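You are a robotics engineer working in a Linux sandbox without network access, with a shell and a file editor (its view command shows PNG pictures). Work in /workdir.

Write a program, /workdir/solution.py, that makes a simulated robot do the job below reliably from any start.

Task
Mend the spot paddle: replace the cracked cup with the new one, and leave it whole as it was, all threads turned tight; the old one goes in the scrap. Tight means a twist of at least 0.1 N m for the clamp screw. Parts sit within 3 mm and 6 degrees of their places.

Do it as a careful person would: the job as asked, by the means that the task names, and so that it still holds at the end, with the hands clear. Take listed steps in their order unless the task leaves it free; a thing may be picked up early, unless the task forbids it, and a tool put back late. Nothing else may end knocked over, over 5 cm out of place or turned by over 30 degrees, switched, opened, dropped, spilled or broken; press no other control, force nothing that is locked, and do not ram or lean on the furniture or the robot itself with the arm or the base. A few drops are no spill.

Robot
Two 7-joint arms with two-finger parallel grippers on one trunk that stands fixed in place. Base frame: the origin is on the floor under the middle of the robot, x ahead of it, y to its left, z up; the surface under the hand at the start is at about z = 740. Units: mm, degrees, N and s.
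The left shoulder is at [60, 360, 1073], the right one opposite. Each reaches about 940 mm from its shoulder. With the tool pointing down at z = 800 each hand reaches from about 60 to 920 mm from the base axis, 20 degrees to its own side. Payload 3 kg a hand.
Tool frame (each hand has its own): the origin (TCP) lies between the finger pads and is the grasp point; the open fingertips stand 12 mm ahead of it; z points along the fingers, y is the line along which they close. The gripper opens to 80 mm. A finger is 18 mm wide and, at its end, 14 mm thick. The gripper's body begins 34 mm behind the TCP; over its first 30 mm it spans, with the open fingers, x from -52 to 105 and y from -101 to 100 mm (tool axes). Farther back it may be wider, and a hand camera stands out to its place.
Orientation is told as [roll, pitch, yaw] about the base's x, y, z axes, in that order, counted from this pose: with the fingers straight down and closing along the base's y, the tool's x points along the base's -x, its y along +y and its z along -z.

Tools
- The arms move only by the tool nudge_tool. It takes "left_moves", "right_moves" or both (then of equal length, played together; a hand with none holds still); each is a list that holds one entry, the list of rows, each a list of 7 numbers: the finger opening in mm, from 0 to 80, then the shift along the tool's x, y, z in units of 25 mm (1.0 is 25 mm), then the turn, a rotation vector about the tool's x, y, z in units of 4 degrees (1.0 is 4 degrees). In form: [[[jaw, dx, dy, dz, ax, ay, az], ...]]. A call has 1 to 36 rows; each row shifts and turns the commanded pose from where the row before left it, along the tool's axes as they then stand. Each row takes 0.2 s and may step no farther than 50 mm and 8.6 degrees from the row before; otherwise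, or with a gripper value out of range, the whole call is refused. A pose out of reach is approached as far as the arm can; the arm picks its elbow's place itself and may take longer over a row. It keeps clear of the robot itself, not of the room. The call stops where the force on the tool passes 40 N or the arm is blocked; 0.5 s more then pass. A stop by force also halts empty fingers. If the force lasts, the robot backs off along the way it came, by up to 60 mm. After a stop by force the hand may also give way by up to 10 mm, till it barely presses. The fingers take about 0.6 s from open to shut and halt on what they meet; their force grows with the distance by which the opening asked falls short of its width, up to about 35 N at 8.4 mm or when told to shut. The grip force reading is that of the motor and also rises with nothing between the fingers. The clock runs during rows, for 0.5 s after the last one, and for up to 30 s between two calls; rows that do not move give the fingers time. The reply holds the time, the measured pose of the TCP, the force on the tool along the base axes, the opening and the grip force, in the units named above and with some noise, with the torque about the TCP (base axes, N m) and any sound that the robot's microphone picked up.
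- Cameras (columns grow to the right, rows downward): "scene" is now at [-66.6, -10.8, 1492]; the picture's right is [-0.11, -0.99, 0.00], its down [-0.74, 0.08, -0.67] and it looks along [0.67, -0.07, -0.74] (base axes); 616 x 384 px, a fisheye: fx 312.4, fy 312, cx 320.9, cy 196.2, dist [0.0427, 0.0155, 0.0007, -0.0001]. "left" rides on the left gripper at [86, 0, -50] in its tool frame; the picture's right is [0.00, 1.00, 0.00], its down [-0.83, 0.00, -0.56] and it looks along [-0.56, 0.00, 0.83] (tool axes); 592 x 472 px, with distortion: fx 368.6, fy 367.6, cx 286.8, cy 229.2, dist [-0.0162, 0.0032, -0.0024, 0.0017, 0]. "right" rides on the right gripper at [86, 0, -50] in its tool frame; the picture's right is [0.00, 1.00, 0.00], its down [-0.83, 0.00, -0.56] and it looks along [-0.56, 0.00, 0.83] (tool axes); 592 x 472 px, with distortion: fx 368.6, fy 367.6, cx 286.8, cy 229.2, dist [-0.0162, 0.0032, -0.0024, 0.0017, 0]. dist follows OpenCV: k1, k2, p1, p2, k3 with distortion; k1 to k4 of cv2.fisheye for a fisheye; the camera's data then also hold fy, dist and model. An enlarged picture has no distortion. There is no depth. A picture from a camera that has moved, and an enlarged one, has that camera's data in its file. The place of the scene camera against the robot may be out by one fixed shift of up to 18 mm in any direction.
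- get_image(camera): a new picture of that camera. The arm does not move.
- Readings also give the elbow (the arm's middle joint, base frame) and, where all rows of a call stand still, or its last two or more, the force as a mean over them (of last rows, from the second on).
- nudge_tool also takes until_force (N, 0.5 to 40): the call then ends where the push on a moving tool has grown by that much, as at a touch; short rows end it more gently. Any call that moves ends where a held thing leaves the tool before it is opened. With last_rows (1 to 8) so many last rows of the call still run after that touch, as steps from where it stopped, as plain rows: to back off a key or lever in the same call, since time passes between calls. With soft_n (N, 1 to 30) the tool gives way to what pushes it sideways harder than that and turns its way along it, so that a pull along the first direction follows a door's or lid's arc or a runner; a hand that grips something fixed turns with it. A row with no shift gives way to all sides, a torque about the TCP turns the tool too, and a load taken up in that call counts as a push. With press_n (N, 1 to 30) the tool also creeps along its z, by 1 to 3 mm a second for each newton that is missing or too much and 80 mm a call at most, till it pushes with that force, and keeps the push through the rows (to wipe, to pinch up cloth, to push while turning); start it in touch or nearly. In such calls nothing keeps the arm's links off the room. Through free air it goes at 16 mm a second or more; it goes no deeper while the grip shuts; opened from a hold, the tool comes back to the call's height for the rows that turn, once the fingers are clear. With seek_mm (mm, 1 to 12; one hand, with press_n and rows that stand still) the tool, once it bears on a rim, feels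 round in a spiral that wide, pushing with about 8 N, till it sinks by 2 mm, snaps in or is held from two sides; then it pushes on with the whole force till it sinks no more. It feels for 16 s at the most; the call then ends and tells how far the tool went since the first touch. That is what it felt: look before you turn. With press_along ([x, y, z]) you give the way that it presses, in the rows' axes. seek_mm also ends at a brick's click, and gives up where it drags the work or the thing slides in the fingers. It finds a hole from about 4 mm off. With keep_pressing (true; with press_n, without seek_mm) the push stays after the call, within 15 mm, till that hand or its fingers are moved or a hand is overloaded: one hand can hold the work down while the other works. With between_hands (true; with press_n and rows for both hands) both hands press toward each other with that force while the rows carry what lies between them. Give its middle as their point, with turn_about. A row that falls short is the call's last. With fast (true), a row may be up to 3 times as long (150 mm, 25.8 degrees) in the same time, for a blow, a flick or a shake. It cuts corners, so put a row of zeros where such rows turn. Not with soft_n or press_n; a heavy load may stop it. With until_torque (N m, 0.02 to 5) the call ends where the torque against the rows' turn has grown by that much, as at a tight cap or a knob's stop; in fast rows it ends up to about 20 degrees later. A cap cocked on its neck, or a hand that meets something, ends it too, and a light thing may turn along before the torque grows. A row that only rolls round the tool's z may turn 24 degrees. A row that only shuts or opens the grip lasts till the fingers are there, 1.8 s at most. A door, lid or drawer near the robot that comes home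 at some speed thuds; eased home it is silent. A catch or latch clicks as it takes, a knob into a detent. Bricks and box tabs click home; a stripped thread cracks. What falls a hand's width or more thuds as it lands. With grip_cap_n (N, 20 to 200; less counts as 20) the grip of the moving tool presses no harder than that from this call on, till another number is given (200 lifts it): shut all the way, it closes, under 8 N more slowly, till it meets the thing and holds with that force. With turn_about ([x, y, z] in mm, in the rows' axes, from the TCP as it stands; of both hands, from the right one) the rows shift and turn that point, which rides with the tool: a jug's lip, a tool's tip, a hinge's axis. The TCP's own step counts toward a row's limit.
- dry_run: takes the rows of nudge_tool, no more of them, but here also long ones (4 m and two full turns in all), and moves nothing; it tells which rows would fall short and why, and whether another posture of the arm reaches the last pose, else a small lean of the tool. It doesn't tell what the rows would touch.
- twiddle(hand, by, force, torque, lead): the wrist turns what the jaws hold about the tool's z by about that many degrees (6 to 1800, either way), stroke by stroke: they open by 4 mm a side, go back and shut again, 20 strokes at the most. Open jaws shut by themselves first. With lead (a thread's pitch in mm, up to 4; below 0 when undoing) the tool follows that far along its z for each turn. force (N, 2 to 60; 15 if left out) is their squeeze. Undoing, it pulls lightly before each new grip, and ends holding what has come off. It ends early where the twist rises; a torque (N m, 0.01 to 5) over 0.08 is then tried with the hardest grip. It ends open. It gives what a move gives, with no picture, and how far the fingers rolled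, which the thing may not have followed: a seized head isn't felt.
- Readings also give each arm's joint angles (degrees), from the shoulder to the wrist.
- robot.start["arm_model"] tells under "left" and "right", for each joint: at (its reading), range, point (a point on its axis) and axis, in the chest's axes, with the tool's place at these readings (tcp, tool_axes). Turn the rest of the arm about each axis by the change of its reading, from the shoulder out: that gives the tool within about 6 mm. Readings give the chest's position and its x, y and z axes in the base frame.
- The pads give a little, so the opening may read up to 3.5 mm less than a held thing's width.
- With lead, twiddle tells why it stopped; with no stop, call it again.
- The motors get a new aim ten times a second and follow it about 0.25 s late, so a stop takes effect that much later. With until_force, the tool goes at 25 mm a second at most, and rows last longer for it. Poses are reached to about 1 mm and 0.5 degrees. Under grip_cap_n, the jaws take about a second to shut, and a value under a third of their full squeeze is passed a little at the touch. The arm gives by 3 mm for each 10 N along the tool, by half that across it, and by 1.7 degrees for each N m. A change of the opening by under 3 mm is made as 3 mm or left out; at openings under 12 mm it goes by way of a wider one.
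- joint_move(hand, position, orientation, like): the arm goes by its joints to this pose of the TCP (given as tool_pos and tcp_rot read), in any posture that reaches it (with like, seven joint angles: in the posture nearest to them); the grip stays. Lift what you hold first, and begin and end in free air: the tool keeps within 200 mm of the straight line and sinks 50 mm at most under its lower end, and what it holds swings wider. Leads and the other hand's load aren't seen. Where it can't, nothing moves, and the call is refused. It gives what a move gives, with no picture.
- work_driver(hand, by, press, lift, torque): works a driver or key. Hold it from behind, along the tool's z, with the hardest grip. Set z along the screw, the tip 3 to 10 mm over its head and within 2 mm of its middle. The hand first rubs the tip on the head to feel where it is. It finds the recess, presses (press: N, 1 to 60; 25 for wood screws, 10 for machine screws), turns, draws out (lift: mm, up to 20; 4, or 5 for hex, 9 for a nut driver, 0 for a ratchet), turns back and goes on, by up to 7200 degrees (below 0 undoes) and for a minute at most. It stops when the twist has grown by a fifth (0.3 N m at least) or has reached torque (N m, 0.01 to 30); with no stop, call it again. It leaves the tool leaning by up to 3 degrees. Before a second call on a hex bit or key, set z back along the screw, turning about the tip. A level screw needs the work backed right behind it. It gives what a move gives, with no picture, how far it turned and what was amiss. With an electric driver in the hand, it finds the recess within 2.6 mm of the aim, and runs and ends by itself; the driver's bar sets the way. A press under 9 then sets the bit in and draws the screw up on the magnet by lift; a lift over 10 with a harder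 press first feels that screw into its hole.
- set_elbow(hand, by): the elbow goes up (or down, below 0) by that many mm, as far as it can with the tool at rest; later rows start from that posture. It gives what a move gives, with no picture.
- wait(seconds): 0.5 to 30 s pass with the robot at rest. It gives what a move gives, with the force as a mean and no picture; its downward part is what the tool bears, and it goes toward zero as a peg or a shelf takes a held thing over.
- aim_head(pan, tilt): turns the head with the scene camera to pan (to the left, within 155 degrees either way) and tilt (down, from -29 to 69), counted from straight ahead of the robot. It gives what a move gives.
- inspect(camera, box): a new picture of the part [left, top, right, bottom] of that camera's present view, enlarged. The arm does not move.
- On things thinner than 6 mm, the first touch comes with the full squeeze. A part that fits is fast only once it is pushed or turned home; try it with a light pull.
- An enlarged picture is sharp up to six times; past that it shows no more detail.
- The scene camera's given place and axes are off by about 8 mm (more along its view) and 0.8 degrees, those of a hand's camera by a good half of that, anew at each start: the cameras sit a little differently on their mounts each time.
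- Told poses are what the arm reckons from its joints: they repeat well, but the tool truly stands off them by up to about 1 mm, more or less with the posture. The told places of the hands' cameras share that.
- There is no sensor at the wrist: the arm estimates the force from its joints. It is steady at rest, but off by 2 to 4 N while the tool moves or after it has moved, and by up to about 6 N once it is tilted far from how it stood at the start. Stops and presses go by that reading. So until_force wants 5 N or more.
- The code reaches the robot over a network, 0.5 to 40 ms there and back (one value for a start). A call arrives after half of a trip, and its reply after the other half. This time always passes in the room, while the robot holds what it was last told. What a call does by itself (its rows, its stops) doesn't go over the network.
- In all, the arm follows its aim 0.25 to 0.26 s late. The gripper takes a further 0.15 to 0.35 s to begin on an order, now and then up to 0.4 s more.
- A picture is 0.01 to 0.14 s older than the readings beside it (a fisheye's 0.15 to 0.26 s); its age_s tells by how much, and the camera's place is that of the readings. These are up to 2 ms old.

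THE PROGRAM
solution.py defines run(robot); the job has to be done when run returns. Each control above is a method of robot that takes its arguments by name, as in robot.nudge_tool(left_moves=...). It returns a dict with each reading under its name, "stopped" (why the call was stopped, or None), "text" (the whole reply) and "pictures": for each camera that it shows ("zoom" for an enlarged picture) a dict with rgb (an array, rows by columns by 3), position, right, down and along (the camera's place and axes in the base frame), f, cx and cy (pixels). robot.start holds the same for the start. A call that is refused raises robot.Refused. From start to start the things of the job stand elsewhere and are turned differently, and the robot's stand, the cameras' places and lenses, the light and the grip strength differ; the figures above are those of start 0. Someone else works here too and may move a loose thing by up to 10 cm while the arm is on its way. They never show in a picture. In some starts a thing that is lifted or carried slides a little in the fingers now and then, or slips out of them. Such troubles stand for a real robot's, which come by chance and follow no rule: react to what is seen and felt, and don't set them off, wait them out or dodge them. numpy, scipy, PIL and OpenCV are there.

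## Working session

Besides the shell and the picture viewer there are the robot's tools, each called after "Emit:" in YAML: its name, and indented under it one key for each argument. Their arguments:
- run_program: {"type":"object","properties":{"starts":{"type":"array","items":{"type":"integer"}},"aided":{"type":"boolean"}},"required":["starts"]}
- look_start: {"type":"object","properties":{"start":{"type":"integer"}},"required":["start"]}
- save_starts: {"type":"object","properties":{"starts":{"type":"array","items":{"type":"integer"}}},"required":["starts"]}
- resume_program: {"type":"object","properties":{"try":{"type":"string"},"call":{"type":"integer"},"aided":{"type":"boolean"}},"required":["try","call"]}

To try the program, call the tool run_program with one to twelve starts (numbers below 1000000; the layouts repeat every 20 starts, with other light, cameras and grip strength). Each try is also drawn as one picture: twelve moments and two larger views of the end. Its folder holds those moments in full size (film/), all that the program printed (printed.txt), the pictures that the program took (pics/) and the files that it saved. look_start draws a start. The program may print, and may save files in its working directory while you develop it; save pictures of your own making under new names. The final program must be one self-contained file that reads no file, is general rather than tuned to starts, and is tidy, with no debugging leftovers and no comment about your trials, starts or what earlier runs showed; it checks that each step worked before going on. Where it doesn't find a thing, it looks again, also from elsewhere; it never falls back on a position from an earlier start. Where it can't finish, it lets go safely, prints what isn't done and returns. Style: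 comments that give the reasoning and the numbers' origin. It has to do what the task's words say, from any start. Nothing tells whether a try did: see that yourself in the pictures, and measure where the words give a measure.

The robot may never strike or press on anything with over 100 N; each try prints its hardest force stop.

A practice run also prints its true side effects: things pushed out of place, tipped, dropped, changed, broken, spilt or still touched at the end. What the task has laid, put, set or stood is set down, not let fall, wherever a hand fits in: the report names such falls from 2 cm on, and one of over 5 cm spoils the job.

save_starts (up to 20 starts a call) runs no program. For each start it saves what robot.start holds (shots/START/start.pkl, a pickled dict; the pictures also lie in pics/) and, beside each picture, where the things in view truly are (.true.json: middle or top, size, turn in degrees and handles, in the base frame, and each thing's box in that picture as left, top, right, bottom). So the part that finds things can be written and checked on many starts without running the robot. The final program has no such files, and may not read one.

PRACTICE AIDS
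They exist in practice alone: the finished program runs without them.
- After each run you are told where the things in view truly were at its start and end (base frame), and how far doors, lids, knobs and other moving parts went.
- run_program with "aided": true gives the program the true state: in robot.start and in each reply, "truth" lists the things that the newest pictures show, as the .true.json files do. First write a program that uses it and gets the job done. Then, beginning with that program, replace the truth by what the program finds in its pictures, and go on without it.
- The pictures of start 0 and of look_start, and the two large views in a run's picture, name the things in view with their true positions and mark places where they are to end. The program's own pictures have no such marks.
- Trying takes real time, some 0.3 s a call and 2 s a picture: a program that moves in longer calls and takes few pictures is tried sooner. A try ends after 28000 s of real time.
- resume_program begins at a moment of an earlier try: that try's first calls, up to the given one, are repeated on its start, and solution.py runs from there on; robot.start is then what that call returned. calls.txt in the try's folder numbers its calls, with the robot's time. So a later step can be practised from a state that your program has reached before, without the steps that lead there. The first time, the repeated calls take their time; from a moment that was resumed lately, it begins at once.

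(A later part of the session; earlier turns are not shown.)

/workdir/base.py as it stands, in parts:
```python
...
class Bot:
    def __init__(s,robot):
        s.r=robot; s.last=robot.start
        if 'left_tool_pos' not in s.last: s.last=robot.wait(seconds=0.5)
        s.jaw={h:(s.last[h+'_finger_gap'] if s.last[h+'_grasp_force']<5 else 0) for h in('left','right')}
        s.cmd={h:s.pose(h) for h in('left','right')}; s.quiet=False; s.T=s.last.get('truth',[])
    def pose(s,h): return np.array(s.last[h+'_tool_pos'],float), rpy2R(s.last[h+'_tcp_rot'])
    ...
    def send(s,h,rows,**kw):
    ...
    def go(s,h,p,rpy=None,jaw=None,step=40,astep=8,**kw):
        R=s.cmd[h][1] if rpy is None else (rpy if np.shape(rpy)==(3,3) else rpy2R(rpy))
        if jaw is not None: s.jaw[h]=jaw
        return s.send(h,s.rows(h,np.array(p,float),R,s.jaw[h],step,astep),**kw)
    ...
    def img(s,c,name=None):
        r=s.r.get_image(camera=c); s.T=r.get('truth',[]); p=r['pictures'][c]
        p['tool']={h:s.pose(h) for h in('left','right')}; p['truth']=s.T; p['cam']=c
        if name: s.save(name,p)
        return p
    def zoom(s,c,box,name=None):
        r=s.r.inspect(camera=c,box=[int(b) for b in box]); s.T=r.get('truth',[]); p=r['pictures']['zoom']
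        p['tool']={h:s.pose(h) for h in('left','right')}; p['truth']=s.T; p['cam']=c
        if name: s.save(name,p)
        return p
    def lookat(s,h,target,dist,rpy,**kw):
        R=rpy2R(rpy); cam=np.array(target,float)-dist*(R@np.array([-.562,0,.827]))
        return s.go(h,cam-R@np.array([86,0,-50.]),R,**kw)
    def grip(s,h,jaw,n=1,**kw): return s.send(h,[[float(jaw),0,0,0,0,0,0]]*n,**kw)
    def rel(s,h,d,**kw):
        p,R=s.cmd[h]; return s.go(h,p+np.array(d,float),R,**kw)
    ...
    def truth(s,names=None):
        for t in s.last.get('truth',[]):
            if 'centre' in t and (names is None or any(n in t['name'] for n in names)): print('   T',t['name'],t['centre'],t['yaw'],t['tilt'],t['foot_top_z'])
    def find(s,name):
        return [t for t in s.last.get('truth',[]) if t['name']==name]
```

```bash
cd /workdir; grep -v '86.0' $(ls -d runs/* | tail -1)/printed.txt | cut -c1-190
```

```text
r 50.5 [455.1, 14.1, 830.7] [-0.1, -0.1, 89.8] e [0.1 0.1 0.7] F [-1.4, 0.6, 0.0] T [-0.02, -0.15, -0.05] gap 19.0 0.0  
free air torque tests
r 51.5 [455.1, 13.8, 830.5] [0.4, -0.1, 80.8] e [0. 0. 0.] F [0.0, -0.3, 0.7] T [0.05, 0.15, -0.06] gap 19.0 0.0 stopped in row 3 (right hand): the torque grew by the amount 
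r 52.5 [454.6, 14.5, 830.0] [-0.2, -0.1, 90.0] e [-0.4  0.5  0. ] F [0.2, 0.3, 0.1] T [-0.06, 0.21, -0.1] gap 19.0 0.0  
r 54.2 [455.4, 14.1, 830.0] [0.0, -0.2, 53.1] e [0. 0. 0.] F [-0.8, -0.2, -0.9] T [-0.06, -0.17, -0.15] gap 19.0 0.1 stopped in row 5 (right hand): the torque grew by the amount 
r 55.7 [454.9, 14.3, 829.8] [-0.1, -0.1, 90.1] e [-0.1  0.3 -0.2] F [-0.1, -0.5, -0.3] T [-0.05, 0.12, -0.12] gap 19.0 0.2  
r 57.1 [455.2, 14.4, 829.6] [0.0, -0.2, 71.7] e [0. 0. 0.] F [0.3, -1.1, -0.3] T [0.09, -0.12, -0.05] gap 19.0 0.0 stopped in row 3 (right hand): the torque grew by the amount 
r 58.2 [455.1, 14.3, 829.7] [-0.1, -0.1, 90.1] e [ 0.1  0.3 -0.3] F [-0.1, -1.1, -0.4] T [0.01, 0.16, -0.07] gap 19.0 0.1  
r 59.8 [455.0, 13.5, 830.3] [0.0, -0.2, 49.8] e [ 0.  -0.5  0.3] F [-0.4, 0.3, -1.0] T [-0.11, 0.03, -0.05] gap 19.0 0.0  
r 61.5 [454.8, 14.2, 830.1] [-0.2, 0.0, 90.2] e [-0.2  0.2  0.1] F [-0.5, 1.1, -0.6] T [-0.15, 0.02, -0.02] gap 19.0 0.0  
r 63.0 [454.8, 14.5, 818.3] [-0.2, 0.2, 130.4] e [-0.2  0.5 -0.3] F [-0.5, 0.2, 0.3] T [-0.08, -0.04, 0.0] gap 19.0 0.1  
r 63.8 [455.1, 13.1, 818.5] [0.2, -0.2, 129.6] e [-0.1 -0.4 -0.4] F [-1.3, 1.2, -0.3] T [-0.1, 0.01, 0.03] gap 19.0 0.0  
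r 64.5 [455.5, 14.5, 818.8] [0.2, -0.2, 130.1] e [ 0.4  0.1 -0.2] F [-0.3, 0.5, -0.2] T [-0.08, 0.04, -0.02] gap 19.0 0.1  
r 65.2 [454.1, 13.6, 818.4] [-0.2, 0.2, 130.2] e [-0.5 -0.3 -0.4] F [0.0, -0.2, -0.4] T [0.1, 0.08, -0.03] gap 19.0 0.0  
r 66.0 [455.7, 15.0, 818.5] [-0.2, 0.2, 130.2] e [ 0.2  0.7 -0.5] F [-0.5, -0.9, -0.6] T [0.09, -0.13, -0.06] gap 19.0 0.0  
tighten tests
r 67.1 [454.9, 14.4, 818.4] [-0.1, 0.2, 129.7] e [-0.6  0.1 -0.6] F [-1.84, -1.25, -0.37] T [-0.02, -0.04, -0.1] gap 9.5 35.1  
r 67.9 [455.0, 14.3, 818.5] [-0.1, 0.1, 128.2] e [0. 0. 0.] F [-1.1, -0.8, -1.6] T [0.04, -0.1, -0.16] gap 9.5 34.4 stopped in row 2 (right hand): the torque grew by the amount 
   T clamp screw [455.0, 14.0, 796.0] -84.0 0 [783.0, 810.0]
r 69.1 [455.0, 14.3, 818.5] [-0.1, 0.1, 128.2] e [0. 0. 0.] F [-1.15, -0.11, -1.75] T [0.03, -0.05, -0.22] gap 20.5 0.0  
r 69.8 [455.1, 14.2, 818.6] [-0.1, 0.2, 130.0] e [0.1 0.2 0. ] F [-1.2, -0.5, 0.4] T [0.13, -0.07, -0.27] gap 20.5 0.0  
r 70.9 [455.1, 14.1, 818.5] [-0.1, 0.2, 130.0] e [ 0.1  0.1 -0.1] F [-1.06, -0.5, 0.52] T [0.1, -0.06, -0.24] gap 9.3 34.8  
r 71.8 [455.0, 14.3, 818.5] [-0.1, 0.1, 128.5] e [0. 0. 0.] F [0.6, 1.0, -0.5] T [-0.03, 0.17, -0.18] gap 9.3 35.0 stopped in row 2 (right hand): the torque grew by the amount 
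   T clamp screw [455.0, 14.0, 796.0] -79.0 0 [783.0, 810.0]
r 72.9 [455.0, 14.3, 818.5] [-0.1, 0.1, 128.5] e [0. 0. 0.] F [0.48, -0.38, -0.55] T [-0.02, 0.16, -0.17] gap 20.3 0.0  
r 73.7 [455.1, 14.2, 818.5] [-0.1, 0.2, 129.5] e [ 0.1  0.2 -0.1] F [0.5, -0.6, 0.9] T [-0.06, 0.12, -0.11] gap 20.3 0.0  
r 74.8 [455.0, 14.2, 818.5] [0.0, 0.2, 129.5] e [ 0.   0.2 -0.1] F [0.47, -0.49, 1.03] T [-0.04, 0.09, -0.09] gap 9.3 34.9  
r 75.7 [455.1, 14.1, 818.5] [0.0, 0.1, 127.2] e [0. 0. 0.] F [0.3, -0.5, -0.4] T [-0.15, 0.11, -0.06] gap 9.3 34.8 stopped in row 2 (right hand): the torque grew by the amount 
   T clamp screw [455.0, 14.0, 796.0] -75.0 0 [783.0, 810.0]
r 76.6 [455.1, 14.2, 818.5] [0.0, 0.1, 127.2] e [0.  0.1 0. ] F [0.5, -0.19, -1.11] T [-0.1, 0.1, -0.09] gap 20.3 0.1  
r 77.3 [455.3, 14.0, 818.6] [-0.1, 0.1, 130.1] e [0.3 0.  0. ] F [0.2, 1.3, -0.3] T [-0.04, 0.17, -0.05] gap 20.3 0.1  
r 78.5 [455.2, 14.0, 818.5] [-0.1, 0.1, 130.1] e [ 0.2  0.  -0.1] F [0.12, 0.89, -0.14] T [-0.06, 0.18, -0.07] gap 9.3 34.6  
r 79.7 [455.1, 13.9, 818.5] [-0.1, 0.0, 113.7] e [0. 0. 0.] F [-1.4, -0.5, 1.7] T [-0.07, 0.09, -0.08] gap 9.5 35.1 stopped in row 3 (right hand): the torque grew by the amount 
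   T clamp screw [455.0, 14.0, 796.0] -82.0 0 [783.0, 810.0]
r 80.8 [455.1, 13.9, 818.5] [-0.1, 0.0, 113.7] e [0. 0. 0.] F [-1.09, 0.2, 0.69] T [-0.05, 0.08, -0.04] gap 19.6 0.0  
r 82.0 [454.7, 14.2, 818.6] [-0.1, 0.1, 130.3] e [-0.3  0.2  0. ] F [-0.1, 0.2, -0.3] T [-0.09, 0.0, -0.06] gap 19.6 0.1  
r 83.1 [454.8, 14.2, 818.5] [-0.1, 0.1, 130.2] e [-0.2  0.2 -0.1] F [0.42, 0.62, -0.17] T [-0.12, -0.01, -0.02] gap 9.5 35.0  
r 85.6 [454.8, 14.2, 818.4] [0.0, -0.2, 78.5] e [0. 0. 0.] F [-0.3, 1.4, 0.6] T [-0.07, -0.04, -0.17] gap 9.5 35.1 stopped in row 8 (right hand): the torque grew by the amount 
r 86.5 [454.7, 14.2, 818.4] [0.0, -0.2, 78.5] e [-0.1  0.   0. ] F [-0.28, 0.87, 0.4] T [-0.08, -0.02, -0.14] gap 19.6 0.0  
r 88.5 [454.6, 13.9, 818.5] [-0.2, 0.1, 130.3] e [-0.4 -0.1 -0.1] F [-0.1, 1.2, -0.1] T [-0.18, 0.05, -0.24] gap 19.6 0.0  
r 89.6 [454.7, 13.9, 818.6] [-0.2, 0.1, 130.3] e [-0.3 -0.1 -0. ] F [0.51, 1.5, -0.09] T [-0.21, 0.18, -0.25] gap 9.5 34.8  
r 90.6 [454.7, 13.9, 818.5] [-0.2, 0.0, 124.0] e [0. 0. 0.] F [-1.4, 0.6, 1.5] T [0.05, -0.05, -0.09] gap 9.3 34.5 stopped in row 3 (right hand): the torque grew by the amount 
   T clamp screw [455.0, 14.0, 796.0] -80.0 0 [783.0, 810.0]
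r 91.7 [454.7, 13.9, 818.5] [-0.2, 0.0, 124.0] e [0. 0. 0.] F [-0.68, -0.34, 0.79] T [0.06, -0.06, -0.12] gap 20.3 0.0  
r 92.4 [455.2, 14.4, 818.8] [-0.2, 0.1, 129.9] e [0.2 0.4 0.2] F [-0.2, -0.2, 0.2] T [-0.07, -0.04, -0.11] gap 20.3 0.1  
r 93.6 [454.8, 13.8, 818.6] [-0.1, 0.1, 129.9] e [-0.2 -0.2  0. ] F [0.04, 0.07, -0.26] T [-0.05, 0.16, -0.09] gap 9.5 35.2  
r 97.5 [454.7, 14.0, 818.5] [0.0, -0.3, 58.0] e [-0.3  0.  -0.1] F [0.2, 0.3, -0.6] T [-0.05, 0.21, -0.08] gap 9.3 34.8  
   T clamp screw [455.0, 14.0, 796.0] -88.0 0 [783.0, 810.0]
r 98.6 [454.7, 14.0, 818.5] [-0.2, 0.0, 58.0] e [-0.3  0.  -0.1] F [0.41, 0.72, -0.36] T [-0.07, 0.11, -0.12] gap 20.3 0.1  
r 101.0 [454.6, 14.2, 818.8] [-0.2, 0.1, 130.1] e [-0.4  0.2  0.2] F [-0.3, -0.4, 0.0] T [0.19, 0.0, -0.04] gap 20.3 0.0  
undo
r 103.5 [455.1, 14.6, 818.8] [0.0, 0.1, 50.0] e [0.1 0.6 0.2] F [0.5, 0.0, -0.2] T [-0.06, 0.18, -0.01] gap 20.3 0.0  
r 104.6 [455.2, 14.7, 818.9] [0.0, 0.1, 50.1] e [0.2 0.7 0.3] F [0.95, 0.32, -0.71] T [-0.1, 0.22, 0.01] gap 9.7 35.1  
r 106.0 [454.6, 14.5, 819.2] [0.0, 0.2, 130.2] e [-0.4  0.5  0.4] F [-2.6, -0.7, 0.2] T [-0.05, 0.01, -0.12] gap 8.9 34.8  
   T clamp screw [455.0, 14.0, 797.0] -27.0 0 [783.0, 810.0]
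r 107.1 [455.0, 14.5, 818.5] [0.1, 0.2, 130.1] e [ 0.   0.5 -0.3] F [-1.6, -0.55, -0.19] T [0.12, 0.09, 0.06] gap 18.1 0.1  
r 108.4 [454.9, 13.9, 818.6] [0.1, -0.1, 49.8] e [-0.1 -0.1 -0.2] F [1.2, 1.7, -0.1] T [-0.14, 0.28, -0.09] gap 18.1 0.0  
r 109.6 [454.8, 14.2, 818.7] [0.1, -0.1, 50.0] e [-0.2  0.2 -0.1] F [1.23, 1.29, -0.28] T [-0.11, 0.19, -0.09] gap 9.5 35.1  
r 110.9 [454.7, 14.2, 818.9] [0.1, 0.1, 130.4] e [-0.3  0.2 -0.1] F [-2.9, -1.2, 0.5] T [0.11, -0.16, 0.05] gap 9.5 34.6  
   T clamp screw [455.0, 14.0, 797.0] 54.0 0 [783.0, 810.0]
r 112.3 [455.1, 14.4, 819.1] [0.1, 0.1, 130.0] e [0.1 0.4 0.1] F [-0.3, -0.35, -0.97] T [0.08, 0.16, 0.08] gap 17.5 0.0  
r 113.8 [455.1, 14.0, 819.5] [-0.2, 0.1, 49.6] e [0.1 0.  0.5] F [-2.5, 0.6, 0.0] T [0.02, -0.2, -0.04] gap 17.5 0.1  
r 114.9 [454.7, 14.1, 819.5] [-0.2, 0.1, 50.3] e [-0.3  0.1  0.5] F [-1.44, 1.51, 0.4] T [-0.09, 0.02, -0.12] gap 9.3 35.3  
r 116.2 [454.6, 14.1, 819.8] [0.2, 0.1, 130.4] e [-0.4  0.1  0.5] F [0.2, 0.7, -1.0] T [-0.09, 0.12, 0.09] gap 9.3 35.9  
   T clamp screw [455.0, 14.0, 797.0] 133.0 0 [783.0, 810.0]
r 117.4 [455.6, 14.0, 819.7] [0.2, 0.1, 129.8] e [0.6 0.  0.4] F [-0.94, 0.09, -0.05] T [-0.06, 0.04, 0.02] gap 18.4 0.1  
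r 118.7 [455.8, 13.9, 819.9] [0.2, -0.1, 49.8] e [ 0.8 -0.1  0.6] F [0.0, 0.9, -0.7] T [-0.19, 0.02, -0.03] gap 18.4 0.2  
r 119.9 [455.2, 14.4, 819.8] [0.2, -0.1, 50.0] e [0.2 0.4 0.5] F [-0.34, 2.17, -0.57] T [-0.2, 0.09, 0.11] gap 9.1 35.0  
r 121.2 [454.5, 14.2, 820.2] [0.1, 0.1, 130.4] e [-0.5  0.2  0.7] F [-2.9, 0.5, 0.3] T [0.06, 0.19, 0.08] gap 9.1 35.4  
   T clamp screw [455.0, 14.0, 797.0] -147.0 0 [784.0, 811.0]
r 122.5 [455.4, 14.3, 820.0] [0.1, 0.1, 129.9] e [0.4 0.3 0.5] F [-1.82, 0.34, -0.31] T [0.0, 0.1, 0.13] gap 18.1 0.1  
r 123.9 [456.1, 13.4, 820.0] [0.1, -0.2, 49.7] e [ 1.1 -0.6  0.5] F [0.8, 1.1, -0.4] T [-0.15, 0.08, -0.05] gap 18.1 0.1  
r 125.0 [454.6, 13.6, 820.2] [0.1, -0.2, 49.8] e [-0.4 -0.4  0.7] F [-0.19, 0.87, 1.18] T [0.01, 0.14, 0.01] gap 8.9 34.8  
r 126.4 [454.9, 13.7, 820.4] [0.0, 0.1, 130.1] e [-0.1 -0.3  0.7] F [0.1, 1.7, 0.6] T [-0.11, -0.02, -0.11] gap 8.9 34.9  
   T clamp screw [455.0, 14.0, 797.0] -67.0 0 [784.0, 811.0]
r 127.9 [454.9, 13.7, 820.4] [0.0, 0.1, 130.1] e [-0.1 -0.3  0.7] F [-0.04, 1.39, 0.64] T [-0.06, -0.04, -0.11] gap 18.1 0.0  
r 129.3 [455.3, 14.2, 820.6] [-0.1, 0.1, 49.7] e [0.3 0.2 0.9] F [-1.4, 1.3, -1.1] T [-0.15, -0.09, -0.07] gap 18.1 0.1  
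r 130.4 [455.0, 14.3, 820.5] [-0.1, 0.1, 49.8] e [0.  0.3 0.8] F [-0.95, 0.56, -0.98] T [-0.05, -0.12, -0.01] gap 9.1 34.8  
r 131.8 [454.5, 14.4, 820.8] [0.2, 0.1, 130.6] e [-0.5  0.4  0.9] F [-2.2, 0.2, 0.3] T [0.13, 0.25, -0.03] gap 9.1 34.7  
   T clamp screw [455.0, 14.0, 798.0] 14.0 0 [784.0, 811.0]
r 132.9 [455.5, 14.3, 820.8] [0.2, 0.1, 130.1] e [0.5 0.3 0.9] F [-1.17, 0.6, 0.16] T [0.04, -0.03, -0.09] gap 18.1 0.2  
r 134.2 [455.4, 13.8, 820.7] [0.2, -0.1, 49.8] e [ 0.4 -0.2  0.8] F [-1.0, -0.3, -1.2] T [0.0, 0.08, -0.09] gap 18.1 0.1  
```

```bash
cd /workdir; cat > ex.py <<'EOF'
def run(robot):
    b=Bot(robot); b.quiet=True
    c=np.array(b.find('screw cover')[0]['centre']); x,y=c[:2]
    b.go('right',[450,-400,1050],[0,0,0])
    h='left'
    b.go(h,[x,y,900],[0,0,-90],jaw=40)
    b.go(h,[x,y,820],[0,0,-90],step=15)
    l=b.grip(h,0); print('grip',l['left_grasp_force'],l['left_finger_gap'])
    F=[]
    for i in range(12):
        l=b.rel(h,[0,0,1]); F.append((l['left_wrist_force'][2],round(l['left_tool_pos'][2]-820,1)))
    print('pull',F)
    b.go(h,[x,y,860],[0,0,-90],step=10); b.img(h); print([(t['name'],t['centre'],t['yaw'],t['tilt']) for t in b.T if t['name'] in('screw cover','paddle carrier','clamp bar')])
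    b.go(h,[x+28,y+190,860],[0,0,-90])
    b.go(h,[x+28,y+190,769.5],[0,0,-90],step=15)
    b.grip(h,40); b.rel(h,[0,0,100]); b.go(h,[450,400,1056],[0,0,0])
    h='right'
    b.go(h,[x,y-36,870],[0,0,90],jaw=20)
    for sy in (-36,36):
        def yaw():
            t=min(b.find('clamp screw'),key=lambda t:abs(t['centre'][1]-y-sy)); return t['yaw']
        b.go(h,[x,y+sy,835],[0,0,90]); b.img(h)
        b.go(h,[x,y+sy,835],[0,0,50]); b.go(h,[x,y+sy,818.8],[0,0,50],step=4)
        out=[yaw()]
        for i in range(2):
            l=b.grip(h,0); g=l['right_grasp_force']
            b.send(h,[[0,0,0,0,0,0,-5]]*4); out.append(yaw())
            b.grip(h,18)
            if i<1: b.send(h,[[18,0,0,0,0,0,5]]*4)
        out.append('tighten')
        for i in range(5):
            b.grip(h,0)
            b.send(h,[[0,0,0,0,0,0,5]]*4); out.append(yaw())
            b.grip(h,18)
            if i<4: b.send(h,[[18,0,0,0,0,0,-5]]*4)
        print('screw',sy,g,out)
        b.rel(h,[0,0,20])
EOF
cat base.py ex.py > solution.py
```

```text
(no output)
```

Emit:
run_program:
  starts: [1,2,3,4,5,6,7,8,9,10]
  aided: true

```text
start 1: the program ran to its end; ended at 104 s after 86 calls; force stops 0; side effects: none; picture: runs/006_start1/film.png
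truly, at the start (base frame, mm): new cup middle [629.0, -31.0, 765.0], turned 11.0 degrees; clamp bar middle [505.0, -50.0, 801.0], turned -90.0 degrees; screw cover middle [505.0, -50.0, 813.0], turned -90.0 degrees; cracked cup middle [464.0, -50.0, 783.0], turned -90.0 degrees; scrap top [625.0, -190.0, 752.0], turned -90.0 degrees; cross screwdriver middle [485.0, -308.0, 763.0], turned 0.0 degrees; red scrap tray middle [625.0, -190.0, 760.0], turned -90.0 degrees; spot paddle leaflet middle [836.0, -3.0, 873.0], turned -94.0 degrees; paddle carrier middle [477.0, -50.0, 780.0], turned -90.0 degrees; spot paddle board middle [535.0, -50.0, 756.0], turned -90.0 degrees
truly, at the end (base frame, mm): new cup middle [629.0, -31.0, 765.0], turned 10.0 degrees; rubber pad strip middle [505.0, -50.0, 794.0], turned -90.0 degrees; clamp bar middle [505.0, -50.0, 801.0], turned -90.0 degrees; clamp screw middle [505.0, -14.0, 796.0], turned -107.0 degrees; clamp screw middle [505.0, -86.0, 796.0], turned -104.0 degrees; screw cover middle [534.0, 140.0, 762.0], turned -90.0 degrees; cracked cup middle [464.0, -50.0, 783.0], turned -90.0 degrees; scrap top [625.0, -190.0, 752.0], turned -90.0 degrees; paddle carrier middle [477.0, -50.0, 780.0], turned -90.0 degrees; spot paddle board middle [535.0, -50.0, 756.0], turned -90.0 degrees; red scrap tray middle [625.0, -190.0, 760.0], turned -90.0 degrees; cross screwdriver middle [485.0, -308.0, 763.0], turned 0.0 degrees; spot paddle leaflet middle [836.0, -3.0, 873.0], turned -94.0 degrees
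grip 42.0 21.1
pull [(0.2, -0.8), (-1.4, -0.8), (-3.5, -0.8), (-5.7, -0.8), (-7.5, -0.8), (-2.5, 5.3), (-1.3, 6.8), (-1.4, 7.7), (-0.9, 8.8), (-1.3, 9.9), (-1.0, 10.7), (-0.7, 11.6)]
[('clamp bar', [505.0, -50.0, 801.0], -90.0, 0), ('screw cover', [506.0, -50.0, 853.0], -90.0, 0), ('paddle carrier', [477.0, -50.0, 780.0], -90.0, 0)]
screw -36 41.6 [-90.0, -27.0, 53.0, 'tighten', -27.0, -98.0, -104.0, -104.0, -105.0]
screw 36 41.6 [-90.0, -10.0, 69.0, 'tighten', -12.0, -93.0, -104.0, -105.0, -107.0]

start 2: the program ran to its end; ended at 106 s after 86 calls; force stops 0; side effects: none; picture: runs/006_start2/film.png
truly, at the start (base frame, mm): new cup middle [695.0, 250.0, 765.0], turned -90.0 degrees; rubber pad strip middle [555.0, 50.0, 794.0], turned -90.0 degrees; clamp bar middle [555.0, 50.0, 801.0], turned -90.0 degrees; screw cover middle [555.0, 50.0, 813.0], turned -90.0 degrees; cracked cup middle [514.0, 50.0, 783.0], turned -90.0 degrees; scrap top [675.0, -90.0, 752.0], turned -90.0 degrees; cross screwdriver middle [535.0, -208.0, 763.0], turned 0.0 degrees; red scrap tray middle [675.0, -90.0, 760.0], turned -90.0 degrees; paddle carrier middle [527.0, 50.0, 780.0], turned -90.0 degrees; spot paddle board middle [585.0, 50.0, 756.0], turned -90.0 degrees; spot paddle leaflet middle [881.0, 18.0, 873.0], turned -87.0 degrees
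truly, at the end (base frame, mm): new cup middle [695.0, 250.0, 765.0], turned -90.0 degrees; rubber pad strip middle [555.0, 50.0, 794.0], turned -90.0 degrees; clamp bar middle [555.0, 50.0, 801.0], turned -90.0 degrees; clamp screw middle [555.0, 86.0, 796.0], turned -94.0 degrees; clamp screw middle [555.0, 14.0, 796.0], turned -94.0 degrees; screw cover middle [583.0, 240.0, 762.0], turned -90.0 degrees; cracked cup middle [515.0, 50.0, 783.0], turned -90.0 degrees; scrap top [675.0, -90.0, 752.0], turned -90.0 degrees; paddle carrier middle [527.0, 50.0, 780.0], turned -90.0 degrees; spot paddle board middle [585.0, 50.0, 756.0], turned -90.0 degrees; red scrap tray middle [675.0, -90.0, 760.0], turned -90.0 degrees; cross screwdriver middle [535.0, -208.0, 763.0], turned 0.0 degrees; spot paddle leaflet middle [881.0, 18.0, 873.0], turned -87.0 degrees
grip 35.8 21.2
pull [(-1.4, 1.0), (-4.3, 1.0), (-6.9, 1.0), (-10.0, 1.0), (-13.1, 1.0), (2.0, 6.4), (0.3, 8.3), (-2.1, 9.0), (-0.7, 10.1), (0.8, 10.8), (-0.7, 11.7), (-0.2, 12.9)]
[('clamp bar', [555.0, 50.0, 801.0], -90.0, 0), ('screw cover', [554.0, 50.0, 852.0], -90.0, 0), ('paddle carrier', [527.0, 50.0, 780.0], -90.0, 0)]
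screw -36 36.3 [-90.0, -27.0, 54.0, 'tighten', -26.0, -93.0, -93.0, -93.0, -94.0]
screw 36 36.0 [-90.0, -27.0, 53.0, 'tighten', -27.0, -93.0, -94.0, -94.0, -94.0]

start 3: the program crashed; ended at 0 s after 1 calls; force stops 0; side effects: none; picture: runs/006_start3/film.png
truly, at the start (base frame, mm): new cup middle [523.0, 139.0, 765.0], turned -83.0 degrees; clamp bar middle [405.0, 0.0, 801.0], turned -90.0 degrees; screw cover middle [405.0, 0.0, 813.0], turned -90.0 degrees; cracked cup middle [364.0, 0.0, 783.0], turned -90.0 degrees; scrap top [525.0, -140.0, 752.0], turned -90.0 degrees; red scrap tray middle [525.0, -140.0, 760.0], turned -90.0 degrees; cross screwdriver middle [385.0, -258.0, 763.0], turned 0.0 degrees; spot paddle leaflet middle [745.0, -25.0, 873.0], turned -85.0 degrees; spot paddle board middle [435.0, 0.0, 756.0], turned -90.0 degrees; paddle carrier middle [377.0, 0.0, 780.0], turned -90.0 degrees; grey sorting bin middle [900.0, -395.0, 767.0], turned -90.0 degrees
truly, at the end (base frame, mm): new cup middle [523.0, 139.0, 765.0], turned -83.0 degrees; clamp bar middle [405.0, 0.0, 801.0], turned -90.0 degrees; screw cover middle [405.0, 0.0, 813.0], turned -90.0 degrees; cracked cup middle [364.0, 0.0, 783.0], turned -90.0 degrees; scrap top [525.0, -140.0, 752.0], turned -90.0 degrees; red scrap tray middle [525.0, -140.0, 760.0], turned -90.0 degrees; cross screwdriver middle [385.0, -258.0, 763.0], turned 0.0 degrees; spot paddle leaflet middle [745.0, -25.0, 873.0], turned -85.0 degrees; spot paddle board middle [435.0, 0.0, 756.0], turned -90.0 degrees; paddle carrier middle [377.0, 0.0, 780.0], turned -90.0 degrees; grey sorting bin middle [900.0, -395.0, 767.0], turned -90.0 degrees
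Traceback (most recent call last):
  File "solution.py", line 81, in run
    b.go('right',[450,-400,1050],[0,0,0])
    ~~~~^^^^^^^^^^^^^^^^^^^^^^^^^^^^^^^^^
  File "solution.py", line 41, in go
    return s.send(h,s.rows(h,np.array(p,float),R,s.jaw[h],step,astep),**kw)
           ~~~~~~^^^^^^^^^^^^^^^^^^^^^^^^^^^^^^^^^^^^^^^^^^^^^^^^^^^^^^^^^^
  File "solution.py", line 28, in send
    s.last=s.r.nudge_tool(**{h+'_moves':[part]},**kw)
           ~~~~~~~~~~~~~~^^^^^^^^^^^^^^^^^^^^^^^^^^^^
Refused: 80.1 is not a number from 0 to 80

start 4: the program ran to its end; ended at 107 s after 86 calls; force stops 0; side effects: none; picture: runs/006_start4/film.png
truly, at the start (base frame, mm): new cup middle [669.0, 193.0, 765.0], turned -109.0 degrees; rubber pad strip middle [505.0, -100.0, 794.0], turned -90.0 degrees; clamp bar middle [505.0, -100.0, 801.0], turned -90.0 degrees; screw cover middle [505.0, -100.0, 813.0], turned -90.0 degrees; cracked cup middle [464.0, -100.0, 783.0], turned -90.0 degrees; scrap top [625.0, -240.0, 752.0], turned -90.0 degrees; red scrap tray middle [625.0, -240.0, 760.0], turned -90.0 degrees; cross screwdriver middle [485.0, -358.0, 763.0], turned 0.0 degrees; paddle carrier middle [477.0, -100.0, 780.0], turned -90.0 degrees; spot paddle leaflet middle [861.0, -134.0, 873.0], turned -95.0 degrees; spot paddle board middle [535.0, -100.0, 756.0], turned -90.0 degrees
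truly, at the end (base frame, mm): new cup middle [669.0, 193.0, 765.0], turned -109.0 degrees; rubber pad strip middle [505.0, -100.0, 794.0], turned -90.0 degrees; clamp bar middle [505.0, -100.0, 801.0], turned -90.0 degrees; clamp screw middle [505.0, -64.0, 796.0], turned -97.0 degrees; clamp screw middle [505.0, -136.0, 796.0], turned -96.0 degrees; screw cover middle [532.0, 90.0, 762.0], turned -90.0 degrees; cracked cup middle [464.0, -100.0, 783.0], turned -90.0 degrees; scrap top [625.0, -240.0, 752.0], turned -90.0 degrees; paddle carrier middle [477.0, -100.0, 780.0], turned -90.0 degrees; spot paddle board middle [535.0, -100.0, 756.0], turned -90.0 degrees; red scrap tray middle [625.0, -240.0, 760.0], turned -90.0 degrees; cross screwdriver middle [485.0, -358.0, 763.0], turned 0.0 degrees; spot paddle leaflet middle [861.0, -134.0, 873.0], turned -95.0 degrees; sponge middle [690.0, 670.0, 820.0]
grip 36.4 21.4
pull [(-2.8, 0.1), (-6.0, 0.1), (-9.3, 0.1), (0.5, 3.9), (-0.6, 4.8), (-0.6, 5.9), (-0.4, 7.3), (-1.1, 8.0), (-1.1, 9.0), (-1.1, 10.1), (-0.8, 10.8), (-0.9, 11.9)]
[('clamp bar', [505.0, -100.0, 801.0], -90.0, 0), ('screw cover', [505.0, -100.0, 852.0], -90.0, 0), ('paddle carrier', [477.0, -100.0, 780.0], -90.0, 0)]
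screw -36 35.5 [-90.0, -27.0, 54.0, 'tighten', -26.0, -95.0, -96.0, -96.0, -96.0]
screw 36 36.1 [-90.0, -27.0, 54.0, 'tighten', -27.0, -96.0, -96.0, -97.0, -97.0]

start 5: the program ran to its end; ended at 111 s after 86 calls; force stops 0; side effects: none; picture: runs/006_start5/film.png
truly, at the start (base frame, mm): new cup middle [485.0, 229.0, 765.0], turned -173.0 degrees; rubber pad strip middle [405.0, -50.0, 794.0], turned -90.0 degrees; clamp bar middle [405.0, -50.0, 801.0], turned -90.0 degrees; screw cover middle [405.0, -50.0, 813.0], turned -90.0 degrees; cracked cup middle [364.0, -50.0, 783.0], turned -90.0 degrees; scrap top [525.0, -190.0, 752.0], turned -90.0 degrees; red scrap tray middle [525.0, -190.0, 760.0], turned -90.0 degrees; cross screwdriver middle [385.0, -308.0, 763.0], turned 0.0 degrees; paddle carrier middle [377.0, -50.0, 780.0], turned -90.0 degrees; spot paddle board middle [435.0, -50.0, 756.0], turned -90.0 degrees; spot paddle leaflet middle [726.0, 7.0, 873.0], turned -92.0 degrees
truly, at the end (base frame, mm): new cup middle [496.0, 241.0, 765.0], turned 179.0 degrees; rubber pad strip middle [405.0, -50.0, 794.0], turned -90.0 degrees; clamp bar middle [405.0, -50.0, 801.0], turned -90.0 degrees; clamp screw middle [405.0, -14.0, 796.0], turned -101.0 degrees; clamp screw middle [404.0, -86.0, 796.0], turned -100.0 degrees; screw cover middle [433.0, 139.0, 762.0], turned -91.0 degrees; cracked cup middle [364.0, -50.0, 783.0], turned -90.0 degrees; scrap top [525.0, -190.0, 752.0], turned -90.0 degrees; paddle carrier middle [377.0, -50.0, 780.0], turned -90.0 degrees; spot paddle board middle [435.0, -50.0, 756.0], turned -90.0 degrees; red scrap tray middle [525.0, -190.0, 760.0], turned -90.0 degrees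; cross screwdriver middle [385.0, -308.0, 763.0], turned 0.0 degrees; spot paddle leaflet middle [726.0, 7.0, 873.0], turned -92.0 degrees; sponge middle [590.0, 720.0, 820.0]
grip 42.0 21.1
pull [(-2.1, 0.8), (-4.7, 0.8), (-7.1, 0.8), (-9.5, 0.8), (1.2, 5.6), (-0.7, 6.4), (-0.9, 7.6), (-0.1, 8.4), (0.4, 9.3), (-0.5, 10.3), (0.4, 11.4), (0.7, 12.5)]
[('clamp bar', [404.0, -50.0, 801.0], -90.0, 0), ('screw cover', [404.0, -50.0, 852.0], -90.0, 0), ('paddle carrier', [376.0, -50.0, 780.0], -90.0, 0)]
screw -36 41.8 [-90.0, -27.0, 53.0, 'tighten', -27.0, -98.0, -99.0, -99.0, -100.0]
screw 36 41.6 [-90.0, -27.0, 53.0, 'tighten', -26.0, -98.0, -99.0, -100.0, -101.0]

start 6: the program ran to its end; ended at 105 s after 86 calls; force stops 0; side effects: none; picture: runs/006_start6/film.png
truly, at the start (base frame, mm): new cup middle [597.0, 69.0, 765.0], turned -128.0 degrees; rubber pad strip middle [455.0, -50.0, 794.0], turned -90.0 degrees; clamp bar middle [455.0, -50.0, 801.0], turned -90.0 degrees; screw cover middle [455.0, -50.0, 813.0], turned -90.0 degrees; cracked cup middle [414.0, -50.0, 783.0], turned -90.0 degrees; scrap top [575.0, -190.0, 752.0], turned -90.0 degrees; spot paddle leaflet middle [797.0, -92.0, 873.0], turned -86.0 degrees; cross screwdriver middle [435.0, -308.0, 763.0], turned 0.0 degrees; red scrap tray middle [575.0, -190.0, 760.0], turned -90.0 degrees; spot paddle board middle [485.0, -50.0, 756.0], turned -90.0 degrees; paddle carrier middle [427.0, -50.0, 780.0], turned -90.0 degrees; yellow sorting bin middle [950.0, 345.0, 767.0], turned -90.0 degrees
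truly, at the end (base frame, mm): new cup middle [597.0, 69.0, 765.0], turned -128.0 degrees; rubber pad strip middle [455.0, -50.0, 794.0], turned -90.0 degrees; clamp bar middle [455.0, -50.0, 801.0], turned -90.0 degrees; clamp screw middle [455.0, -14.0, 796.0], turned -95.0 degrees; clamp screw middle [455.0, -86.0, 796.0], turned -95.0 degrees; screw cover middle [484.0, 140.0, 762.0], turned -90.0 degrees; cracked cup middle [415.0, -50.0, 783.0], turned -90.0 degrees; scrap top [575.0, -190.0, 752.0], turned -90.0 degrees; paddle carrier middle [427.0, -50.0, 780.0], turned -90.0 degrees; spot paddle board middle [485.0, -50.0, 756.0], turned -90.0 degrees; red scrap tray middle [575.0, -190.0, 760.0], turned -90.0 degrees; cross screwdriver middle [435.0, -308.0, 763.0], turned 0.0 degrees; spot paddle leaflet middle [797.0, -92.0, 873.0], turned -86.0 degrees; sponge middle [640.0, 720.0, 820.0]
grip 37.8 21.1
pull [(-0.5, 0.8), (-3.7, 0.8), (-6.4, 0.8), (-9.6, 0.8), (-12.9, 0.8), (2.7, 5.9), (2.4, 7.4), (2.1, 8.4), (1.5, 9.5), (0.9, 10.3), (0.9, 11.1), (0.5, 12.2)]
[('clamp bar', [455.0, -50.0, 801.0], -90.0, 0), ('screw cover', [456.0, -50.0, 852.0], -90.0, 0), ('paddle carrier', [427.0, -50.0, 780.0], -90.0, 0)]
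screw -36 38.0 [-90.0, -27.0, 53.0, 'tighten', -26.0, -94.0, -94.0, -94.0, -95.0]
screw 36 37.4 [-90.0, -27.0, 54.0, 'tighten', -26.0, -94.0, -95.0, -95.0, -95.0]

start 7: the program ran to its end; ended at 107 s after 86 calls; force stops 0; side effects: none; picture: runs/006_start7/film.png
truly, at the start (base frame, mm): new cup middle [591.0, 112.0, 765.0], turned 88.0 degrees; clamp bar middle [455.0, 0.0, 801.0], turned -90.0 degrees; screw cover middle [455.0, 0.0, 813.0], turned -90.0 degrees; cracked cup middle [414.0, 0.0, 783.0], turned -90.0 degrees; scrap top [575.0, -140.0, 752.0], turned -90.0 degrees; red scrap tray middle [575.0, -140.0, 760.0], turned -90.0 degrees; cross screwdriver middle [435.0, -258.0, 763.0], turned 0.0 degrees; spot paddle leaflet middle [824.0, -36.0, 873.0], turned -87.0 degrees; spot paddle board middle [485.0, 0.0, 756.0], turned -90.0 degrees; paddle carrier middle [427.0, 0.0, 780.0], turned -90.0 degrees; yellow sorting bin middle [950.0, 395.0, 767.0], turned -90.0 degrees
truly, at the end (base frame, mm): new cup middle [591.0, 112.0, 765.0], turned 88.0 degrees; rubber pad strip middle [455.0, 0.0, 794.0], turned -90.0 degrees; clamp bar middle [455.0, 0.0, 801.0], turned -90.0 degrees; clamp screw middle [455.0, 36.0, 796.0], turned -95.0 degrees; clamp screw middle [455.0, -36.0, 796.0], turned -93.0 degrees; screw cover middle [483.0, 189.0, 762.0], turned -90.0 degrees; cracked cup middle [414.0, 0.0, 783.0], turned -90.0 degrees; scrap top [575.0, -140.0, 752.0], turned -90.0 degrees; paddle carrier middle [427.0, 0.0, 780.0], turned -90.0 degrees; spot paddle board middle [485.0, 0.0, 756.0], turned -90.0 degrees; red scrap tray middle [575.0, -140.0, 760.0], turned -90.0 degrees; cross screwdriver middle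 [435.0, -258.0, 763.0], turned 0.0 degrees; spot paddle leaflet middle [824.0, -36.0, 873.0], turned -87.0 degrees
grip 33.2 21.3
pull [(-1.6, 0.5), (-4.7, 0.5), (-7.4, 0.5), (-10.7, 0.5), (-13.7, 0.6), (-0.3, 5.7), (-1.1, 7.8), (-2.1, 8.6), (-2.1, 9.6), (-2.2, 10.6), (-1.8, 11.4), (-2.8, 12.5)]
[('clamp bar', [455.0, 0.0, 801.0], -90.0, 0), ('screw cover', [455.0, 0.0, 853.0], -90.0, 0), ('paddle carrier', [427.0, 0.0, 780.0], -90.0, 0)]
screw -36 32.7 [-90.0, -28.0, 52.0, 'tighten', -28.0, -92.0, -93.0, -93.0, -94.0]
screw 36 32.6 [-90.0, -27.0, 53.0, 'tighten', -27.0, -94.0, -94.0, -95.0, -95.0]

start 8: the program ran to its end; ended at 105 s after 86 calls; force stops 0; side effects: none; picture: runs/006_start8/film.png
truly, at the start (base frame, mm): new cup middle [647.0, 48.0, 765.0], turned -126.0 degrees; rubber pad strip middle [505.0, -100.0, 794.0], turned -90.0 degrees; clamp bar middle [505.0, -100.0, 801.0], turned -90.0 degrees; screw cover middle [505.0, -100.0, 813.0], turned -90.0 degrees; cracked cup middle [464.0, -100.0, 783.0], turned -90.0 degrees; scrap top [625.0, -240.0, 752.0], turned -90.0 degrees; paddle carrier middle [477.0, -100.0, 780.0], turned -90.0 degrees; spot paddle board middle [535.0, -100.0, 756.0], turned -90.0 degrees; cross screwdriver middle [485.0, -358.0, 763.0], turned 0.0 degrees; red scrap tray middle [625.0, -240.0, 760.0], turned -90.0 degrees; spot paddle leaflet middle [836.0, -73.0, 873.0], turned -90.0 degrees
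truly, at the end (base frame, mm): new cup middle [647.0, 48.0, 765.0], turned -126.0 degrees; rubber pad strip middle [505.0, -100.0, 794.0], turned -90.0 degrees; clamp bar middle [505.0, -100.0, 801.0], turned -90.0 degrees; clamp screw middle [505.0, -64.0, 796.0], turned -99.0 degrees; clamp screw middle [505.0, -136.0, 796.0], turned -94.0 degrees; screw cover middle [533.0, 90.0, 762.0], turned -90.0 degrees; cracked cup middle [464.0, -100.0, 783.0], turned -90.0 degrees; scrap top [625.0, -240.0, 752.0], turned -90.0 degrees; paddle carrier middle [477.0, -100.0, 780.0], turned -90.0 degrees; spot paddle board middle [535.0, -100.0, 756.0], turned -90.0 degrees; red scrap tray middle [625.0, -240.0, 760.0], turned -90.0 degrees; cross screwdriver middle [485.0, -358.0, 763.0], turned 0.0 degrees; spot paddle leaflet middle [836.0, -73.0, 873.0], turned -90.0 degrees; sponge middle [690.0, 670.0, 820.0]
grip 36.3 21.2
pull [(-2.5, 0.7), (-5.0, 0.7), (-8.0, 0.7), (-11.4, 0.7), (-14.2, 0.7), (-17.3, 0.8), (-3.5, 7.2), (-3.6, 8.0), (-3.5, 9.0), (-3.4, 10.0), (-3.3, 11.0), (-3.2, 12.4)]
[('clamp bar', [505.0, -100.0, 801.0], -90.0, 0), ('screw cover', [505.0, -100.0, 852.0], -90.0, 0), ('paddle carrier', [477.0, -100.0, 780.0], -90.0, 0)]
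screw -36 36.4 [-90.0, -27.0, 53.0, 'tighten', -27.0, -88.0, -94.0, -94.0, -94.0]
screw 36 36.3 [-90.0, -27.0, 54.0, 'tighten', -27.0, -95.0, -96.0, -99.0, -99.0]

start 9: the program ran to its end; ended at 108 s after 86 calls; force stops 0; side effects: none; picture: runs/006_start9/film.png
truly, at the start (base frame, mm): new cup middle [595.0, 200.0, 765.0], turned -90.0 degrees; rubber pad strip middle [455.0, 0.0, 794.0], turned -90.0 degrees; clamp bar middle [455.0, 0.0, 801.0], turned -90.0 degrees; screw cover middle [455.0, 0.0, 813.0], turned -90.0 degrees; cracked cup middle [414.0, 0.0, 783.0], turned -90.0 degrees; scrap top [575.0, -140.0, 752.0], turned -90.0 degrees; cross screwdriver middle [435.0, -258.0, 763.0], turned 0.0 degrees; red scrap tray middle [575.0, -140.0, 760.0], turned -90.0 degrees; paddle carrier middle [427.0, 0.0, 780.0], turned -90.0 degrees; spot paddle board middle [485.0, 0.0, 756.0], turned -90.0 degrees; spot paddle leaflet middle [779.0, -4.0, 873.0], turned -92.0 degrees
truly, at the end (base frame, mm): new cup middle [595.0, 200.0, 765.0], turned -90.0 degrees; rubber pad strip middle [455.0, 0.0, 794.0], turned -90.0 degrees; clamp bar middle [455.0, 0.0, 801.0], turned -90.0 degrees; clamp screw middle [455.0, 36.0, 796.0], turned -96.0 degrees; clamp screw middle [455.0, -36.0, 796.0], turned -94.0 degrees; screw cover middle [483.0, 190.0, 762.0], turned -90.0 degrees; cracked cup middle [415.0, 0.0, 783.0], turned -90.0 degrees; scrap top [575.0, -140.0, 752.0], turned -90.0 degrees; paddle carrier middle [427.0, 0.0, 780.0], turned -90.0 degrees; spot paddle board middle [485.0, 0.0, 756.0], turned -90.0 degrees; red scrap tray middle [575.0, -140.0, 760.0], turned -90.0 degrees; cross screwdriver middle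 [435.0, -258.0, 763.0], turned 0.0 degrees; spot paddle leaflet middle [779.0, -4.0, 873.0], turned -92.0 degrees
grip 34.5 21.4
pull [(-1.9, 0.2), (-5.1, 0.2), (-8.5, 0.2), (-11.4, 0.2), (0.9, 5.4), (0.0, 5.9), (0.7, 7.1), (-0.6, 7.7), (-0.3, 9.2), (-0.1, 10.2), (0.3, 11.2), (0.2, 12.1)]
[('clamp bar', [455.0, 0.0, 801.0], -90.0, 0), ('screw cover', [455.0, 0.0, 852.0], -90.0, 0), ('paddle carrier', [427.0, 0.0, 780.0], -90.0, 0)]
screw -36 35.3 [-90.0, -27.0, 53.0, 'tighten', -28.0, -88.0, -94.0, -94.0, -94.0]
screw 36 34.8 [-90.0, -33.0, 47.0, 'tighten', -33.0, -95.0, -96.0, -96.0, -96.0]

start 10: the program crashed; ended at 0 s after 1 calls; force stops 0; side effects: none; picture: runs/006_start10/film.png
truly, at the start (base frame, mm): new cup middle [563.0, 223.0, 765.0], turned 171.0 degrees; rubber pad strip middle [405.0, -50.0, 794.0], turned -90.0 degrees; clamp bar middle [405.0, -50.0, 801.0], turned -90.0 degrees; screw cover middle [405.0, -50.0, 813.0], turned -90.0 degrees; cracked cup middle [364.0, -50.0, 783.0], turned -90.0 degrees; scrap top [525.0, -190.0, 752.0], turned -90.0 degrees; red scrap tray middle [525.0, -190.0, 760.0], turned -90.0 degrees; cross screwdriver middle [385.0, -308.0, 763.0], turned 0.0 degrees; paddle carrier middle [377.0, -50.0, 780.0], turned -90.0 degrees; spot paddle board middle [435.0, -50.0, 756.0], turned -90.0 degrees; spot paddle leaflet middle [756.0, -105.0, 873.0], turned -82.0 degrees
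truly, at the end (base frame, mm): new cup middle [563.0, 223.0, 765.0], turned 171.0 degrees; rubber pad strip middle [405.0, -50.0, 794.0], turned -90.0 degrees; clamp bar middle [405.0, -50.0, 801.0], turned -90.0 degrees; screw cover middle [405.0, -50.0, 813.0], turned -90.0 degrees; cracked cup middle [364.0, -50.0, 783.0], turned -90.0 degrees; scrap top [525.0, -190.0, 752.0], turned -90.0 degrees; red scrap tray middle [525.0, -190.0, 760.0], turned -90.0 degrees; cross screwdriver middle [385.0, -308.0, 763.0], turned 0.0 degrees; paddle carrier middle [377.0, -50.0, 780.0], turned -90.0 degrees; spot paddle board middle [435.0, -50.0, 756.0], turned -90.0 degrees; spot paddle leaflet middle [756.0, -105.0, 873.0], turned -82.0 degrees
Traceback (most recent call last):
  File "solution.py", line 81, in run
    b.go('right',[450,-400,1050],[0,0,0])
    ~~~~^^^^^^^^^^^^^^^^^^^^^^^^^^^^^^^^^
  File "solution.py", line 41, in go
    return s.send(h,s.rows(h,np.array(p,float),R,s.jaw[h],step,astep),**kw)
           ~~~~~~^^^^^^^^^^^^^^^^^^^^^^^^^^^^^^^^^^^^^^^^^^^^^^^^^^^^^^^^^^
  File "solution.py", line 28, in send
    s.last=s.r.nudge_tool(**{h+'_moves':[part]},**kw)
           ~~~~~~~~~~~~~~^^^^^^^^^^^^^^^^^^^^^^^^^^^^
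Refused: 80.1 is not a number from 0 to 80
```

```bash
cd /workdir; sed -i "s/s.jaw={h:(s.last\[h+'_finger_gap'\] if/s.jaw={h:(min(80,s.last[h+'_finger_gap']) if/" base.py; tail -2 runs/005_start0/calls.txt; cat > ex.py <<'EOF'
def run(robot):
    b=Bot(robot); b.quiet=True
    h='right'; x=455
    def sc(y): return min(b.find('clamp screw'),key=lambda t:abs(t['centre'][1]-y))
    def undo(y,z,n0):
        b.go(h,[x,y,z],[0,0,50],jaw=18)
        for i in range(n0,50):
            b.grip(h,0)
            b.send(h,[[0,0,0,-0.055/25,0,0,-5]]*4)
            t=sc(y); out=[i,t['yaw'],t['foot_top_z'],t['tilt'],round(b.cmd[h][0][2],1)]
            if i>=14:
                z0=b.pose(h)[0][2]; f0=b.last[h+'_wrist_force'][2]
                b.rel(h,[0,0,2]); dz=b.pose(h)[0][2]-z0; out+=['lift',round(dz,1),round(b.last[h+'_wrist_force'][2]-f0,1),sc(y)['foot_top_z'],b.last.get('sound')]
                if dz>1.2:
                    print(out); return True
                b.rel(h,[0,0,-2])
            print(out)
            b.send(h,[[18,0,0,0,0,0,0]]+[[18,0,0,0,0,0,5]]*4)
    b.img(h)
    undo(14,820.1,6)
    b.quiet=False
    b.rel(h,[0,0,10],step=3); b.img(h,'a0'); b.truth(['clamp screw'])
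    b.rel(h,[0,0,25],step=5); b.img(h,'a1'); b.truth(['clamp screw'])
    b.zoom(h,[220,300,360,440],'a1z')
    b.zoom('left',[200,100,380,260],'a2')
    b.lookat('left',[455,14,835],200,[0,-45,-80]); b.zoom('left',[220,170,360,290],'a3')
EOF
cat base.py ex.py > solution.py
```

```text
109 134.2 s nudge_tool
110 134.3 s get_image
```

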